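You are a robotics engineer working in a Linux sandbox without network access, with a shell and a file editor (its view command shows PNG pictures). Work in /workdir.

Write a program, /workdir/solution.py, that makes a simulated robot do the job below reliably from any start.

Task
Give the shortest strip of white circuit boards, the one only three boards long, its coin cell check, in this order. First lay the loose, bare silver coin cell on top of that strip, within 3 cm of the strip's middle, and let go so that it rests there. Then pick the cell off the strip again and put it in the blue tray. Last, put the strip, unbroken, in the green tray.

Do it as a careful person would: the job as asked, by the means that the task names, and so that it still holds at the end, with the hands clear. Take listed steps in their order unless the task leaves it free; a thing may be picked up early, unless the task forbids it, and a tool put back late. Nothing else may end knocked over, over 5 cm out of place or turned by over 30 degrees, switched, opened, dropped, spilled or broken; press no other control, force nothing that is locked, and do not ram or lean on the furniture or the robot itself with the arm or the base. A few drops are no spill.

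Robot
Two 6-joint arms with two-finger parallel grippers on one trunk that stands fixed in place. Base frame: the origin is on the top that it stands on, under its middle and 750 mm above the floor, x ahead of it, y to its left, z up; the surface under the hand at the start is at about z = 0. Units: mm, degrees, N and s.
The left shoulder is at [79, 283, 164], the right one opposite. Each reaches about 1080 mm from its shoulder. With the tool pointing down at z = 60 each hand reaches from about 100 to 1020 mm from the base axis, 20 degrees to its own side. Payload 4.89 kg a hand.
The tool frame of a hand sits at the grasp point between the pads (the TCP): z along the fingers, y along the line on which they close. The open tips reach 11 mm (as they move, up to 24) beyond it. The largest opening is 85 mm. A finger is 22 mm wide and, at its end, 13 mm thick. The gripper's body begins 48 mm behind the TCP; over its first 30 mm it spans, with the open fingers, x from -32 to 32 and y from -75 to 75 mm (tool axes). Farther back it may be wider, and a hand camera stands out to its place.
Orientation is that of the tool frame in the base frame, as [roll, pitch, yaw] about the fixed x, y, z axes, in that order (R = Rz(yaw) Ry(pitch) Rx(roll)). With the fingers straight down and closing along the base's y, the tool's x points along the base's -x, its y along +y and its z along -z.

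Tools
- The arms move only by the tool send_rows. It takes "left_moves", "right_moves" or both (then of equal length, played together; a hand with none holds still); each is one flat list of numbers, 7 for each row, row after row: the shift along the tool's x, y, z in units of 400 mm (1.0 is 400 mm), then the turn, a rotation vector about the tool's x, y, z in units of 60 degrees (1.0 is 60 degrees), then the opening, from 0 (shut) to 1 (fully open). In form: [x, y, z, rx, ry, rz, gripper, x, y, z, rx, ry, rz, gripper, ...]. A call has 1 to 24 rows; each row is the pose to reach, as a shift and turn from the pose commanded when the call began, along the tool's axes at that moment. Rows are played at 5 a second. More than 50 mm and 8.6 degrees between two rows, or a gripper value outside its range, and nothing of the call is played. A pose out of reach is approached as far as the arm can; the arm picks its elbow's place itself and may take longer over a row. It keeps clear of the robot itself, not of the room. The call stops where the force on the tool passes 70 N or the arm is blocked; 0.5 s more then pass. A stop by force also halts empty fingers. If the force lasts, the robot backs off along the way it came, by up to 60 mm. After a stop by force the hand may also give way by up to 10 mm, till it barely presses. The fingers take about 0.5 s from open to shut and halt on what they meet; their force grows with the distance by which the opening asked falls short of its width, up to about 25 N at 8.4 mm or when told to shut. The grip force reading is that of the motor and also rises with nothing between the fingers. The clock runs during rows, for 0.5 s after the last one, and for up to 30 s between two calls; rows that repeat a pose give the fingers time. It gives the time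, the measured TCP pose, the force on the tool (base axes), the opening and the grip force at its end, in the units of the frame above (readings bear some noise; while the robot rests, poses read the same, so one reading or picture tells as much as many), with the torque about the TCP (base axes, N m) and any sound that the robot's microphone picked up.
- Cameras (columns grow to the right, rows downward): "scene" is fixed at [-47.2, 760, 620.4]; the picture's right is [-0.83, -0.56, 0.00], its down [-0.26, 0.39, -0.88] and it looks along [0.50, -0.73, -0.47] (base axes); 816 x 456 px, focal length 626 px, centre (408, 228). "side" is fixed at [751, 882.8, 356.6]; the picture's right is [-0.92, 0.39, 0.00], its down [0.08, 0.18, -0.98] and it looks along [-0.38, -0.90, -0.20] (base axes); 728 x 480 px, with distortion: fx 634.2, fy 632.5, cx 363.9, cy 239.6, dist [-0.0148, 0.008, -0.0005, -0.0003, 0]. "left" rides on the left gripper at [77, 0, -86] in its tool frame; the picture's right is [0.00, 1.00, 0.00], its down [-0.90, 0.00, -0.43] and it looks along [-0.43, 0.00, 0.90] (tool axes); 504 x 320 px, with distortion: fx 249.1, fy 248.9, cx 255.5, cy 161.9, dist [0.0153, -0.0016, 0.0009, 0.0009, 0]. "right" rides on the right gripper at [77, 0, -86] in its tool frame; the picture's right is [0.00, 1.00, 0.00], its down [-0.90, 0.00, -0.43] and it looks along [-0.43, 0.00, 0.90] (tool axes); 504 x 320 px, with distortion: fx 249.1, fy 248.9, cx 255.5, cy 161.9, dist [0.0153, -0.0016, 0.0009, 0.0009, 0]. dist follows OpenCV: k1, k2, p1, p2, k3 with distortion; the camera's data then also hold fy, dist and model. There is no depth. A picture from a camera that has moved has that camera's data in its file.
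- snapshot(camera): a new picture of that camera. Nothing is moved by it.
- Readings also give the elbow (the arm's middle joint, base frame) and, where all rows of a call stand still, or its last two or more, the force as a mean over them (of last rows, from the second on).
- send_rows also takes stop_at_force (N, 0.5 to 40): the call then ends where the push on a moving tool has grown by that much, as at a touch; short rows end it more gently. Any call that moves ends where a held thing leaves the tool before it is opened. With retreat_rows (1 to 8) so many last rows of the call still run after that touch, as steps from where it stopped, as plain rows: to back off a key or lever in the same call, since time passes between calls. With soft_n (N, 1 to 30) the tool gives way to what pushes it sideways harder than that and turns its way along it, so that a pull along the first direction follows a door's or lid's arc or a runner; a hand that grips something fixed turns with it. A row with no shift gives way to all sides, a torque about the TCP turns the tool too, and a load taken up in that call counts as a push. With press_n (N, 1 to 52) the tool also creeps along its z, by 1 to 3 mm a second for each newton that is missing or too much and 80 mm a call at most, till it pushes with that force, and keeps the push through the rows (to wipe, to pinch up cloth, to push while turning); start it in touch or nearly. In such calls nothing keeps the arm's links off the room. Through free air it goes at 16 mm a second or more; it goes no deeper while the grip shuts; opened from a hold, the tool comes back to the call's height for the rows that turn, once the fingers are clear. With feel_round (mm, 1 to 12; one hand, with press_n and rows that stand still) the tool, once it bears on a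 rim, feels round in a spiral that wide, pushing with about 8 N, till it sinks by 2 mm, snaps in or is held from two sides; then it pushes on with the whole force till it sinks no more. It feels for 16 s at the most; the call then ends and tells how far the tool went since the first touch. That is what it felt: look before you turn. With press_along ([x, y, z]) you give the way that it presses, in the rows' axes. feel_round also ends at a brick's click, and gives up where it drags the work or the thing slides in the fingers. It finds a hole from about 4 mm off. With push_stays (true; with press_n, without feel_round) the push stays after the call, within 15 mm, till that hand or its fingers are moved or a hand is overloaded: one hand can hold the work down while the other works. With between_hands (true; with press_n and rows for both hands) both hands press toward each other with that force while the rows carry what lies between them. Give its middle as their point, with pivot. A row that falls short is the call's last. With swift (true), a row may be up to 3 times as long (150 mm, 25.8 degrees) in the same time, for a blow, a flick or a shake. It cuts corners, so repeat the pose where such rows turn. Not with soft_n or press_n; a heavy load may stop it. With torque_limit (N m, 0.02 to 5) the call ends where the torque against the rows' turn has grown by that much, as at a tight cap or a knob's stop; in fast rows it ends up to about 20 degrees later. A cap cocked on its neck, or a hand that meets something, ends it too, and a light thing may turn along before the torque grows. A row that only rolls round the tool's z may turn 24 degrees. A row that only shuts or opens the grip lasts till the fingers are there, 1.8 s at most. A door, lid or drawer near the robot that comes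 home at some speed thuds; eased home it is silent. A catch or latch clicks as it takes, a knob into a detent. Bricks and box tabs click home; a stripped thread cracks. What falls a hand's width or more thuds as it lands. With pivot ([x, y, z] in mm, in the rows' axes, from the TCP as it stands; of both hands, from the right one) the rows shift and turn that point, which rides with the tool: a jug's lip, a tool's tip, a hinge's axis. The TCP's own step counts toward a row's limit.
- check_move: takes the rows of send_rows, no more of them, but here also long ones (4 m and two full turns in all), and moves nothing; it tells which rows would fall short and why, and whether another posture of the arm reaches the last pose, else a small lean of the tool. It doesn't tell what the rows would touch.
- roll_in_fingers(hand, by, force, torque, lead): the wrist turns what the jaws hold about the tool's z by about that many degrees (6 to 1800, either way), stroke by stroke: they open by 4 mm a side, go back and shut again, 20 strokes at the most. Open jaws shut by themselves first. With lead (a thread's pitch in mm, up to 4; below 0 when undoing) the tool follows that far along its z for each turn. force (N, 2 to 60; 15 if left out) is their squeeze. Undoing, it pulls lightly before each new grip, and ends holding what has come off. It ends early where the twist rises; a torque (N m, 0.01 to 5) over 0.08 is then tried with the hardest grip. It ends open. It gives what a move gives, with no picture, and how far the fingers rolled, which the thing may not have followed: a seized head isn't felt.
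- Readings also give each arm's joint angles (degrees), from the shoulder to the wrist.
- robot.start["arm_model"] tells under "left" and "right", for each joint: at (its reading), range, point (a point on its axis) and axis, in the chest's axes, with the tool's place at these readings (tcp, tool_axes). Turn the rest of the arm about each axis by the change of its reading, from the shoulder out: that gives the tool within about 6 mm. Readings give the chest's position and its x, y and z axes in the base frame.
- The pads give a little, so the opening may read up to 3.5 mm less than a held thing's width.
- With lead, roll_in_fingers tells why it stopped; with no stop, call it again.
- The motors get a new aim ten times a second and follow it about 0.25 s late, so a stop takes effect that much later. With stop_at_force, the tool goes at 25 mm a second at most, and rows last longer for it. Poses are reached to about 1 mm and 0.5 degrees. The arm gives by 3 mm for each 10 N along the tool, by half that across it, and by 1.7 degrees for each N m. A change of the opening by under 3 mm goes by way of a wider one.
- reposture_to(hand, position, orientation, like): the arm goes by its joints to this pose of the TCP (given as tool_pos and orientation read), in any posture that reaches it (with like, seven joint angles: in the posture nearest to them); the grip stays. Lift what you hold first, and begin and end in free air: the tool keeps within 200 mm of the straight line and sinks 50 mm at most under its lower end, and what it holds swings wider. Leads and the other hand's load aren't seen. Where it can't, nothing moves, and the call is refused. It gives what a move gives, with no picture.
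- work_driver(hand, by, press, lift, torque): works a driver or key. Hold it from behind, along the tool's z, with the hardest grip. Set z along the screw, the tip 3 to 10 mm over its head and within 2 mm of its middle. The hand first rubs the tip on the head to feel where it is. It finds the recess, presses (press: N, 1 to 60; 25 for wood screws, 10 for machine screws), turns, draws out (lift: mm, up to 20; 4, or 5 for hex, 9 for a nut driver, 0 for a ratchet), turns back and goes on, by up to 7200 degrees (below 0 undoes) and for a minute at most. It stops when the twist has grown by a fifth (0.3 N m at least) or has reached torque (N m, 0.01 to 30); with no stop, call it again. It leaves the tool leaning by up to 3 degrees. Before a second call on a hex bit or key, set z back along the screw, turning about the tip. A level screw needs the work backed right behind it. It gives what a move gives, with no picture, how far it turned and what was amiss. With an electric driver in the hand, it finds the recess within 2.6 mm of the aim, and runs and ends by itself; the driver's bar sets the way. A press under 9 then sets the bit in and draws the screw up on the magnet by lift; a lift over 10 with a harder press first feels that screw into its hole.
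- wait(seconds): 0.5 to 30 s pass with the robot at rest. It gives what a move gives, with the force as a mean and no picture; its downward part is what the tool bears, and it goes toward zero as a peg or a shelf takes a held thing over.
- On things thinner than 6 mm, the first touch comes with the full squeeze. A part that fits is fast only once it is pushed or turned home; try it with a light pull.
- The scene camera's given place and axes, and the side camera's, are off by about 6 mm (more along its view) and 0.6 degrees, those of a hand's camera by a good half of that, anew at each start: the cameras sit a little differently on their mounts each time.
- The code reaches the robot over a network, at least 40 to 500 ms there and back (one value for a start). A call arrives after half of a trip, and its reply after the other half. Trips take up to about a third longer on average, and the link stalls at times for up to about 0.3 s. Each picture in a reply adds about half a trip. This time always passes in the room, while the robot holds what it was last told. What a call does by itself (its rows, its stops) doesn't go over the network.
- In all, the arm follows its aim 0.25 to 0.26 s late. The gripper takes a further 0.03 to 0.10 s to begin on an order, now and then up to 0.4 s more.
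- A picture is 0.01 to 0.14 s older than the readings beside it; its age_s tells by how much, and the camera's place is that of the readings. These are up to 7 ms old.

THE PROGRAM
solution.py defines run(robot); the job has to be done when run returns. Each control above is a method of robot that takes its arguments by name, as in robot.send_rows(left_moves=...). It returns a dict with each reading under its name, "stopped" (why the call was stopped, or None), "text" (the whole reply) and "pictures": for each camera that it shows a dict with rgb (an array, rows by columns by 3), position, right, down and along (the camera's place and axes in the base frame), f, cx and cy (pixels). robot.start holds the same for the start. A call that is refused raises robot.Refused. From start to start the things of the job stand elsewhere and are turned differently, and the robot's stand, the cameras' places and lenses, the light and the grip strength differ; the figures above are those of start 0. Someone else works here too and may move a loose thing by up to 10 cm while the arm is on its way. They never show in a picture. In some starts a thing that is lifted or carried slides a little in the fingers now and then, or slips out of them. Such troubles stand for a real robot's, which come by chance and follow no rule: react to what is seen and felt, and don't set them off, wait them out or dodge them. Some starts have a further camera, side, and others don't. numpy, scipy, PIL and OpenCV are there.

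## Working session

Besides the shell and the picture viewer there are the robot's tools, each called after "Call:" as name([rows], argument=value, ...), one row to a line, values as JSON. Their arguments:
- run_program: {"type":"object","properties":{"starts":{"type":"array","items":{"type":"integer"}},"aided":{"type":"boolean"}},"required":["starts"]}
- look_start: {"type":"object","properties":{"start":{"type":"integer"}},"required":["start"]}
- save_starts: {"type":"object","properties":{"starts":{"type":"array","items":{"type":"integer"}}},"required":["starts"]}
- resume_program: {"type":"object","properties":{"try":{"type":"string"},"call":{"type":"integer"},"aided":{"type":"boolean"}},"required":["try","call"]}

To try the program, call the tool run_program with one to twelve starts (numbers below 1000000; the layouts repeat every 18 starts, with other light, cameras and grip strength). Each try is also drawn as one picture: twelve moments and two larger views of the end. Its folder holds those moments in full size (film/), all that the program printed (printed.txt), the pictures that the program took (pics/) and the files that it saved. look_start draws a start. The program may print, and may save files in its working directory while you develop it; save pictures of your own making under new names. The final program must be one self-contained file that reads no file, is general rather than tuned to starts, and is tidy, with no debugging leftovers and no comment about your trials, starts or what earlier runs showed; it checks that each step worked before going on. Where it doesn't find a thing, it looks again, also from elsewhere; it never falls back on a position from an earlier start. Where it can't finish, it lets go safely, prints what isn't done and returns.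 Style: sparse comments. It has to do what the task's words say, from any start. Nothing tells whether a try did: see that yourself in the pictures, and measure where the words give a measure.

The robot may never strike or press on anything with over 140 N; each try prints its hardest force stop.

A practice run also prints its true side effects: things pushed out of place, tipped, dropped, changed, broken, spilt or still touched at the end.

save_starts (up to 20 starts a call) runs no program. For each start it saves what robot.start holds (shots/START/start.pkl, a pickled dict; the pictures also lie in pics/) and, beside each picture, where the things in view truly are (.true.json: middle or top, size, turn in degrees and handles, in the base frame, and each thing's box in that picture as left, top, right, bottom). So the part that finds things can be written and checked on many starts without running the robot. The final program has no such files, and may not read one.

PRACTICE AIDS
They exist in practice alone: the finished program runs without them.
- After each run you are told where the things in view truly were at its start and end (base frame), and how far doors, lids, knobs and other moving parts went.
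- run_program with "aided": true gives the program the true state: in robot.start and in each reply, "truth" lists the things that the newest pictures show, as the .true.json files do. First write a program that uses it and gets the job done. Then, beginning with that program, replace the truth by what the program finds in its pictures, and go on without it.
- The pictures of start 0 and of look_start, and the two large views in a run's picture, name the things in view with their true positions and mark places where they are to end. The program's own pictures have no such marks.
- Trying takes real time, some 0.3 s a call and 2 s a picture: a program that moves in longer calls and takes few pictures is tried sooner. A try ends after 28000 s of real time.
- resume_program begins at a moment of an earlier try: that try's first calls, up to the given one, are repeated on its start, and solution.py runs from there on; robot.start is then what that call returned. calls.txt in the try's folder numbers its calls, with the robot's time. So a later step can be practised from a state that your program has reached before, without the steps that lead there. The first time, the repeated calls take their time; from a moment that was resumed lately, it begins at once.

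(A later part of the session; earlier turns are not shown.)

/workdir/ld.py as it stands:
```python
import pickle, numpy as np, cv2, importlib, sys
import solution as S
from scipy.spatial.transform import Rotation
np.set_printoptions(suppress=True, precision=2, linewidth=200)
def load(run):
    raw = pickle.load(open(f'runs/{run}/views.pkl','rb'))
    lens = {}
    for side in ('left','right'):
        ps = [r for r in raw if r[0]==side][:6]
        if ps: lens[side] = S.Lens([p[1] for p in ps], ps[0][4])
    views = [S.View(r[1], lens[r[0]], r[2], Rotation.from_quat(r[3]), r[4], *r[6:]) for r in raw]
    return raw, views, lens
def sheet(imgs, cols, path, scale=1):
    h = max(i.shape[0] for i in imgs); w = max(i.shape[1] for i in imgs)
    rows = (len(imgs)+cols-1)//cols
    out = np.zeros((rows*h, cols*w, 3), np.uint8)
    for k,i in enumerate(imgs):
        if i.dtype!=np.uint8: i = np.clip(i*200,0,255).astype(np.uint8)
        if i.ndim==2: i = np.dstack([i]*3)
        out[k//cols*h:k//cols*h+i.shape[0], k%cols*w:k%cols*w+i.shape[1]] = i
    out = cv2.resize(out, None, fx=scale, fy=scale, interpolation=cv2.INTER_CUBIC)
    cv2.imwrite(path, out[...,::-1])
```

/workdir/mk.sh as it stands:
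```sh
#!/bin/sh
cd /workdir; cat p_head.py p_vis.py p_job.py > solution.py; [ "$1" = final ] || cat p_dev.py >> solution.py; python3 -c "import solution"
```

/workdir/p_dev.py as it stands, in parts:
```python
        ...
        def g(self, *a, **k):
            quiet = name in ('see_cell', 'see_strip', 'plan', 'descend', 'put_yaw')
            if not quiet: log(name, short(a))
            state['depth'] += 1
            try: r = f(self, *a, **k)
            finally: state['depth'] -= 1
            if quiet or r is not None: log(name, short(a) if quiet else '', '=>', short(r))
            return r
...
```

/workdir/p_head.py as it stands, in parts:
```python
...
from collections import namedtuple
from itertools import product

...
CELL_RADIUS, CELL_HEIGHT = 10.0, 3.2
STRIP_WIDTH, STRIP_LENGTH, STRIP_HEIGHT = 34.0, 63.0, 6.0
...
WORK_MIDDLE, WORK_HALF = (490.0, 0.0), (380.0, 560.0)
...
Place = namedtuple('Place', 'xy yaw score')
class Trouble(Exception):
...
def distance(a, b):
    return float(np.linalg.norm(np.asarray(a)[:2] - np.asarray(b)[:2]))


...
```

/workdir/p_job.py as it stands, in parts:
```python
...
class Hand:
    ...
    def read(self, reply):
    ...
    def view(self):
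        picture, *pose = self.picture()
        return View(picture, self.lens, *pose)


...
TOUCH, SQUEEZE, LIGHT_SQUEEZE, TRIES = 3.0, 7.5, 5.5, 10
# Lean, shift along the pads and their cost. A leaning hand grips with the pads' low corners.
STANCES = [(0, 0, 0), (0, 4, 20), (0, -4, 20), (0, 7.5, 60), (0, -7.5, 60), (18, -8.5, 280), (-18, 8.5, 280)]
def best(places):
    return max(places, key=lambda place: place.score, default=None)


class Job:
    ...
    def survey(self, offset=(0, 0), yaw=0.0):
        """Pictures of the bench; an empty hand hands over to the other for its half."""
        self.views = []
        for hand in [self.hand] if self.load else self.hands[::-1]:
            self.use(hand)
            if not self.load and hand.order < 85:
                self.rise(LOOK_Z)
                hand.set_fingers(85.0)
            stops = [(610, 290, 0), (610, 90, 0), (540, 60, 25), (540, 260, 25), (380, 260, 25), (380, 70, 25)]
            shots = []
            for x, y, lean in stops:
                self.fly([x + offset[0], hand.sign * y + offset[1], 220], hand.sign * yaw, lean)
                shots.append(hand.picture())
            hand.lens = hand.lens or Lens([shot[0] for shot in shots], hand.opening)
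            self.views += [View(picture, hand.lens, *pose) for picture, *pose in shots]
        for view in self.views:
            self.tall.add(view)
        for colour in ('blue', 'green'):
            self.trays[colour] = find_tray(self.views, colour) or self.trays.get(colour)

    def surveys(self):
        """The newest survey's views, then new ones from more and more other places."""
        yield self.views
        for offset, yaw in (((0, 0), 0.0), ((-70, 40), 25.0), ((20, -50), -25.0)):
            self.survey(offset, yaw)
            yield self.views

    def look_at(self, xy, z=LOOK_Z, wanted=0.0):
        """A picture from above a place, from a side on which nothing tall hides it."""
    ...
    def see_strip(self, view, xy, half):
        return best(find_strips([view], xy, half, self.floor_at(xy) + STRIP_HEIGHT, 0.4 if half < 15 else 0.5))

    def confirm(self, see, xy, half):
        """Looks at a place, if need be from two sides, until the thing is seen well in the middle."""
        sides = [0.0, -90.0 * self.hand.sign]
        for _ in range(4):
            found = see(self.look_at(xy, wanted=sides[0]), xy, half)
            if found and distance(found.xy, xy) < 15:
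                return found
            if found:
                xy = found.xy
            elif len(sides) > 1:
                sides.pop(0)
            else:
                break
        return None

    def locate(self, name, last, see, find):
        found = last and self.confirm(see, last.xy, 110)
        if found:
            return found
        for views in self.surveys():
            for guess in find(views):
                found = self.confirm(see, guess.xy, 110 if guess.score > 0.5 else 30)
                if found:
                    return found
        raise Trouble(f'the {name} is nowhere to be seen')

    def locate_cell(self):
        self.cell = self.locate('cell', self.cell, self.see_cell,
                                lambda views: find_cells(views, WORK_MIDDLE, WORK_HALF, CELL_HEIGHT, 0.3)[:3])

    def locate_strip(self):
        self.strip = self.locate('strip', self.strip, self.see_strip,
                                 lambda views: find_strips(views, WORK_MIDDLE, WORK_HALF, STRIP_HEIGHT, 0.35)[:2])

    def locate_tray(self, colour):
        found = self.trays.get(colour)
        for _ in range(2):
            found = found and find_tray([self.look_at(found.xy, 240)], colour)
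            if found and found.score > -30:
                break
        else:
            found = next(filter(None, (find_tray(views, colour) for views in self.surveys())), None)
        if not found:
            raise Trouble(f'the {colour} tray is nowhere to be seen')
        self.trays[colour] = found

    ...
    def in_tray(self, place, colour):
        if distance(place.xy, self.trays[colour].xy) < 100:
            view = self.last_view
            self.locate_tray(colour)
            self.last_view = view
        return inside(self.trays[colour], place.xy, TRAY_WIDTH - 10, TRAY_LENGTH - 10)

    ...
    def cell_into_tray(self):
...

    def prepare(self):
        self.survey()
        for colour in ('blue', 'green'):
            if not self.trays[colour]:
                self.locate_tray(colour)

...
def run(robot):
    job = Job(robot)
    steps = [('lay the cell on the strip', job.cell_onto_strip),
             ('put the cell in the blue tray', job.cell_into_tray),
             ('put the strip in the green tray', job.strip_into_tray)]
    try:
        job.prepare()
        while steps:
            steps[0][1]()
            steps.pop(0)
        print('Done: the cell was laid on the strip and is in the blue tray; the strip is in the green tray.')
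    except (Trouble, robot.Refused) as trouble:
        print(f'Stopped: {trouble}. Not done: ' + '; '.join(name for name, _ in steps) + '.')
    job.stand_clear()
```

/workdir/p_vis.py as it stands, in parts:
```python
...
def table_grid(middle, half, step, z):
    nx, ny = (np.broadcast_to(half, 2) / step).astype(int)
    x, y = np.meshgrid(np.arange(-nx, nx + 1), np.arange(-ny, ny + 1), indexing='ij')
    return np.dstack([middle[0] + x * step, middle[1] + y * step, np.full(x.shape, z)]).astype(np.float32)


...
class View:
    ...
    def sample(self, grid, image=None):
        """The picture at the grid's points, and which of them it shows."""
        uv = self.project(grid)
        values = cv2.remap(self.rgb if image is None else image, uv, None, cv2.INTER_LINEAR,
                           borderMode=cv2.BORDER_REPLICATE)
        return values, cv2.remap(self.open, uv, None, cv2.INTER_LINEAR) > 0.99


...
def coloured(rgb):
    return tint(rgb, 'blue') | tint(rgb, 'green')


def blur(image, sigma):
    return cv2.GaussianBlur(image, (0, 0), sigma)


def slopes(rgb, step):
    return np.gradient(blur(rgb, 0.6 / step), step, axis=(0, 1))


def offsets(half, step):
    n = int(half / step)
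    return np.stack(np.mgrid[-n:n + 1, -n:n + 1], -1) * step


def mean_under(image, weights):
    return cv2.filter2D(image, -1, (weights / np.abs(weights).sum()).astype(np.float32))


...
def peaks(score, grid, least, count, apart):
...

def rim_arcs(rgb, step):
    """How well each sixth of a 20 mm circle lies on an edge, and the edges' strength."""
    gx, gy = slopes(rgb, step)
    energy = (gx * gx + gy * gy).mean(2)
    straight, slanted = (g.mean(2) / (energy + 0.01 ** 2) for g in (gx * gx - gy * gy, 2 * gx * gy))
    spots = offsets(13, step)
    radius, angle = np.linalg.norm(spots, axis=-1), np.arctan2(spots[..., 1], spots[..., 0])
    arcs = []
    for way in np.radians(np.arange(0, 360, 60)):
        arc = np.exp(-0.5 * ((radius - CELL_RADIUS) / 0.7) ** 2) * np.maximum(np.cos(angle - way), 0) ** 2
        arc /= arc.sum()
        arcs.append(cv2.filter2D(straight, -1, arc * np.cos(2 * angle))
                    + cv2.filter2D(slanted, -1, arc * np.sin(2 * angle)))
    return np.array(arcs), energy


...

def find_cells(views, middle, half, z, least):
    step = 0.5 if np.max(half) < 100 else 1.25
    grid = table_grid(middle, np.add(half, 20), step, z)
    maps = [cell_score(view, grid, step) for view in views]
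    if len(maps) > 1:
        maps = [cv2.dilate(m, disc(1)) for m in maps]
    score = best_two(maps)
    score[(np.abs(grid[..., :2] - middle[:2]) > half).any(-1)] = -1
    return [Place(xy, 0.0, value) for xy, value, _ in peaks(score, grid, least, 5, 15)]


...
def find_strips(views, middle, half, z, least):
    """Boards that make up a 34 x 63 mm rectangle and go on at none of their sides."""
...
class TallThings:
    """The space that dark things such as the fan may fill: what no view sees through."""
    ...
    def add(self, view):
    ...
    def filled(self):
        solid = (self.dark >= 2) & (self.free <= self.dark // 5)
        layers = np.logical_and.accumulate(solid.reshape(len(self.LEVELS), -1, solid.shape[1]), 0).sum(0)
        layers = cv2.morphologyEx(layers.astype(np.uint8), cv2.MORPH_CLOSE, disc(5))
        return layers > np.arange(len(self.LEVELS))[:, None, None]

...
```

View /workdir/v/a.png

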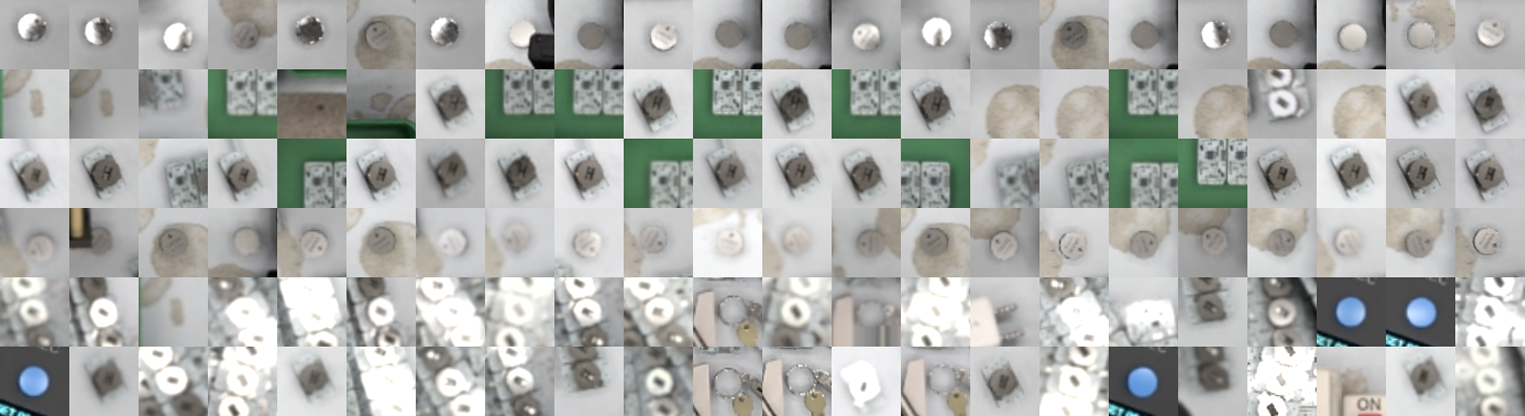

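```bash
cd /workdir && python3 - <<'E'
s=open('p_vis.py').read()
a=s.index('def rim_arcs'); b=s.index('def find_cells')
new='''def sectors(step, half, count, sharpness):
    """Distance and direction of the points around a middle, and soft wedges that share them out."""
    spots = offsets(half, step)
    radius, angle = np.linalg.norm(spots, axis=-1), np.arctan2(spots[..., 1], spots[..., 0])
    ways = np.arange(count) * 2 * np.pi / count
    return radius, angle, [np.maximum(np.cos(angle - way), 0) ** sharpness for way in ways]


def rim_arcs(rgb, step, faint=0.01):
    """How well each sixth of a 20 mm circle lies on an edge, and the edges' strength."""
    gx, gy = slopes(rgb, step)
    energy = (gx * gx + gy * gy).mean(2)
    straight, slanted = (g.mean(2) / (energy + faint ** 2) for g in (gx * gx - gy * gy, 2 * gx * gy))
    radius, angle, wedges = sectors(step, 13, 6, 2)
    arcs = []
    for wedge in wedges:
        arc = np.exp(-0.5 * ((radius - CELL_RADIUS) / 0.7) ** 2) * wedge
        arc /= arc.sum()
        arcs.append(cv2.filter2D(straight, -1, arc * np.cos(2 * angle))
                    + cv2.filter2D(slanted, -1, arc * np.sin(2 * angle)))
    return np.array(arcs), energy


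def sharp_arcs(rgb, step):
    """The same without soft edges, such as those of shadows."""
    return rim_arcs(rgb - blur(rgb, 1.5 / step), step, 0.02)[0]


def cell_score(view, grid, step):
    """High on a plain disc with a rim all round; a cell holder has a slot, and board on two sides."""
    rgb, seen = view.sample(grid)
    grey, hue = rgb.mean(2), coloured(rgb)
    arcs, energy = rim_arcs(rgb, step)
    radius, _, wedges = sectors(step, 20, 8, 4)
    busy = [mean_under(energy / (energy + 0.025 ** 2), wedge * (radius > 13.5) * (radius < 19)) for wedge in wedges]
    level = mean_under(grey, radius < 7.5)
    slot = mean_under(np.sqrt(energy), radius < 5) / (level + 0.05)
    score = ((arcs.min(0) + arcs.mean(0) + sharp_arcs(rgb, step).mean(0)) / 2
             - 1.2 * np.minimum(busy[:4], busy[4:]).max(0)
             - 3 * np.maximum(slot - 0.04, 0) - 3 * np.maximum(0.3 - level, 0)
             - 0.6 * mean_under(np.float32((grey < 0.33) & ~hue), (radius > 9) & (radius < 14))
             - 2 * mean_under(np.float32(hue), radius < 7.5))
    seen = mean_under(np.float32(seen), radius < 12) > 0.99
    return np.where(seen, np.maximum(score, -0.9), -1).astype(np.float32)


def find_rim(view, middle, half, z):
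    """The cell's outline alone, for when it lies in the hand's shadow where it is expected."""
    step = 0.5
    grid = table_grid(middle, half + 15, step, z)
    rgb, _ = view.sample(grid)
    arcs = sharp_arcs(rgb / np.median(rgb), step)
    score = np.where(np.linalg.norm(grid[..., :2] - middle, axis=-1) < half, (arcs.mean(0) + arcs.min(0)) / 2, -1)
    return [Place(xy, 0.0, value) for xy, value, _ in peaks(score, grid, 0.19, 1, 15)]


'''
open('p_vis.py','w').write(s[:a]+new+s[b:])
E
./mk.sh; cat > t17.py <<'E'
from ld import *
import time
for run in sys.argv[1:]:
    raw,views,lens=load(run); c=np.array(raw[11][5]['coin cell'][0]); t=time.time()
    f=lambda L,c:' '.join(('*' if S.distance(p.xy,c)<8 else '(%.0f,%.0f)'%tuple(p.xy))+'%.2f'%p.score for p in L)
    o=[f(S.find_cells(views[:12],S.WORK_MIDDLE,S.WORK_HALF,3.2,0.1)[:3],c),'%.0fs'%(time.time()-t)]
    for r,v in list(zip(raw,views))[12:]:
        c=np.array(r[5]['coin cell'][0]); st=np.array(r[5]['shortest circuit board strip'][0])
        if 140<r[2][2]<200 and S.distance(c,r[2])<45 and S.distance(c,st)>25: o.append(f(S.find_cells([v],c[:2],110,c[2]+1.4,0.05)[:2],c))
    print(run,' | '.join(o))
E
python3 t17.py $(ls runs | grep -E '^01[23]') 008_start2 008_start3 008_start4 008_start6
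```

```text
012_start0 *0.79 (609,160)0.23 (329,160)0.20 | 19s | *0.69 (329,160)0.11 | *0.97
012_start1 *1.11 (661,61)0.27 (495,121)0.22 | 21s | *0.94 (545,52)0.07 | *0.81 (435,102)0.08 | *0.91 (798,-148)0.05
012_start3 *0.93 (661,208)0.22 (611,-202)0.20 | 18s | *0.97 (538,288)0.08 | *0.96
012_start7 *0.76 (491,228)0.32 (660,160)0.26 | 20s | *0.97 (572,112)0.08 | *0.86 (773,-210)0.07
012_start8 *0.78 (612,158)0.25 (331,159)0.15 | 22s | *0.85 (612,160)0.23 | *0.96
012_start9 *0.42 (661,158)0.27 (494,222)0.17 | 20s | *0.37 (660,159)0.20 | *0.94
013_start10 *0.66 (661,58)0.22 (492,120)0.22 | 20s | *0.91 (662,58)0.24 | *0.95
013_start11 *0.92 (612,208)0.31 (440,274)0.27 | 21s | *1.01 (588,270)0.10 | *0.91 (721,-157)0.11
013_start12 *0.82 (610,160)0.22 (522,-66)0.15 | 20s | *0.98 (457,47)0.07 | *0.93
013_start13 *0.90 (611,209)0.26 (522,-16)0.20 | 21s | *0.97 (612,210)0.16 | *0.96
013_start14 *0.57 (610,208)0.24 (394,-391)0.12 | 18s | *0.66 (610,210)0.21 | *0.41 (510,265)0.08 | *0.45 (496,226)0.08 | *0.45 (496,228)0.07 | *0.37 (522,249)0.08 | *0.41 (583,229)0.07 | (507,182)0.37 (491,161)0.22 | *0.95
013_start15 *0.81 (662,160)0.26 (612,-254)0.18 | 20s | *0.86 (662,160)0.23 | *0.94 (662,162)0.21 | *0.93
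013_start16 *0.76 (661,160)0.24 (381,159)0.12 | 18s | *0.98 (483,52)0.07 | *0.45 (572,38)0.10 | *0.94
013_start17 *0.98 (611,210)0.25 (398,-389)0.14 | 18s | *1.04 (523,230)0.08 | *0.94
008_start2 *0.64 (662,159)0.26 (612,-255)0.17 | 18s | *0.88 (506,46)0.07 | *0.95 (506,47)0.05 | *0.88
008_start3 *0.94 (609,-201)0.21 (662,210)0.21 | 15s | *0.99 (570,248)0.07 | *0.39 (431,250)0.09 | *0.89 (517,103)0.09 | *0.49 (431,249)0.08 | *0.70 (434,249)0.08 | *0.39 (432,250)0.10 | *0.81 (537,288)0.08 | *0.32 (432,249)0.07 | *0.91 (536,290)0.09 | *0.83 (433,250)0.08 | *0.83 (518,104)0.07 | *0.32 (431,249)0.08 | *0.78 (518,104)0.07 | *0.34 (432,250)0.08 | *0.81 (543,200)0.07 | *0.78 (384,124)0.08
008_start4 *0.50 (612,259)0.26 (565,-155)0.19 | 22s | *0.65 (611,261)0.23 | *0.62 (612,260)0.25 | *0.60 (612,259)0.32 | *0.42 (613,259)0.24 | *1.23
008_start6 *0.77 (664,159)0.28 (498,220)0.19 | 21s | *1.02 (575,180)0.07 | *1.04 (593,-66)0.06
```

```bash
cd /workdir && cat > t18.py <<'E'
from ld import *
ims=[]
for run,n in (('013_start14',14),('013_start14',45),('013_start13',14),('012_start3',14)):
    raw,views,lens=load(run); T=S.TallThings()
    for r,v in list(zip(raw,views))[:n]:
        if r[2][2]>140: T.add(v)
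    h=T.filled().sum(0); h=np.where(h>0,20+8*h,0)[20:170,110:280]
    im=cv2.applyColorMap((h*1.9).astype(np.uint8),cv2.COLORMAP_JET)[...,::-1].copy(); ims.append(im)
    print(run,n,'rig',h[75:,100:].max())
sheet(ims,4,'v/a.png',2.2)
E
python3 t18.py
```

```text
013_start14 14 rig 132
013_start14 45 rig 132
013_start13 14 rig 132
012_start3 14 rig 132
```

View /workdir/v/a.png

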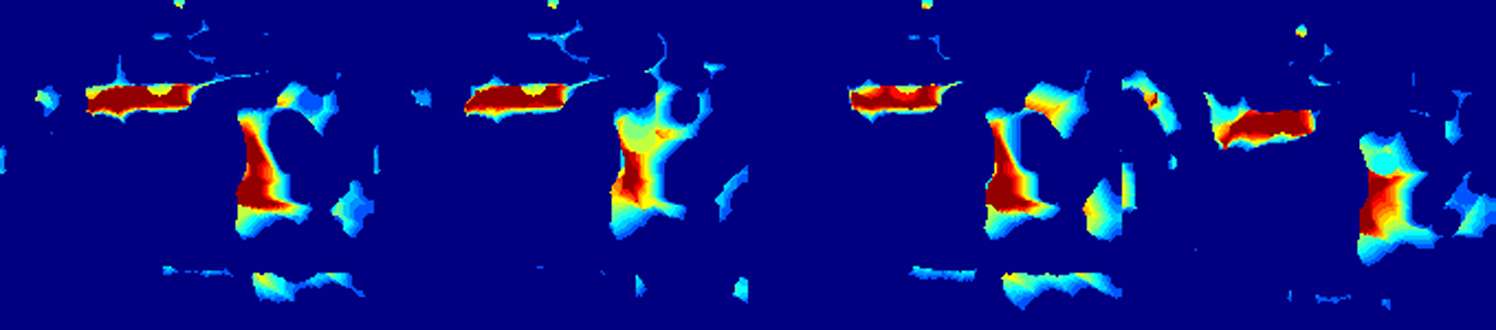

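```bash
cd /workdir && python3 - <<'E'
s=open('p_job.py').read()
s=s.replace('''            stops = [(610, 290, 0), (610, 90, 0), (540, 60, 25), (540, 260, 25), (380, 260, 25), (380, 70, 25)]
            shots = []
            for x, y, lean in stops:
''','''            shots = []
            for x, y, lean in SURVEY_STOPS:
''')
s=s.replace('''# Lean, shift along''','''SURE = 0.5
# The left hand's x, y and lean; the right hand mirrors them.
SURVEY_STOPS = [(610, 290, 0), (610, 90, 0), (540, 60, 25), (540, 260, 25),
                (560, 480, 25), (420, 480, 25), (380, 260, 25), (380, 70, 25)]
# Lean, shift along''')
a=s.index('    def confirm('); b=s.index('    def locate_tray')
s=s[:a]+'''    def confirm(self, see, xy, half):
        """Looks at a place, if need be from two sides, until the thing is seen well in the middle."""
        sides, finds = [0.0, -90.0 * self.hand.sign], []
        for _ in range(4):
            found = see(self.look_at(xy, wanted=sides[0]), xy, half)
            if found and distance(found.xy, xy) > 15:
                xy = found.xy
                continue
            finds += [found] if found else []
            sides.pop(0)
            if not sides or (found and found.score >= SURE):
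                break
        return best(finds)

    def locate(self, name, last, see, find):
        """A doubtful find is taken only when a new survey shows nothing better."""
        finds = []
        for fresh, guesses in enumerate(chain([[last] if last else []], map(find, self.surveys()))):
            for guess in guesses:
                found = self.confirm(see, guess.xy, 110 if guess is last or guess.score >= SURE else 30)
                if found and found.score >= SURE:
                    return found
                finds += [found] if found else []
            if finds and fresh >= 2:
                self.look_at(best(finds).xy)
                return best(finds)
        raise Trouble(f'the {name} is nowhere to be seen')

    def locate_cell(self):
        self.cell = self.locate('cell', self.cell, self.see_cell,
                                lambda views: find_cells(views, WORK_MIDDLE, WORK_HALF, CELL_HEIGHT, 0.25)[:3])

    def locate_strip(self):
        self.strip = self.locate('strip', self.strip, self.see_strip,
                                 lambda views: find_strips(views, WORK_MIDDLE, WORK_HALF, STRIP_HEIGHT, 0.35)[:2])

'''+s[b:]
s=s.replace("0.4 if half < 15 else 0.5))","0.4))")
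s=s.replace('''    def prepare(self):''','''    def recheck_cell(self):
        self.locate_cell()
        if not self.in_tray(self.cell, 'blue'):
            self.cell_into_tray()

    def prepare(self):''')
s=s.replace('''             ('put the strip in the green tray', job.strip_into_tray)]''','''             ('put the strip in the green tray', job.strip_into_tray),
             ('see that the cell is still in the blue tray', job.recheck_cell)]''')
open('p_job.py','w').write(s)
s=open('p_head.py').read().replace('from itertools import product','from itertools import chain, product'); open('p_head.py','w').write(s)
s=open('ld.py').read().replace("[:6]","[:(6 if run<'014' else 8)]"); open('ld.py','w').write(s)
E
./mk.sh
```

```text
(no output)
```

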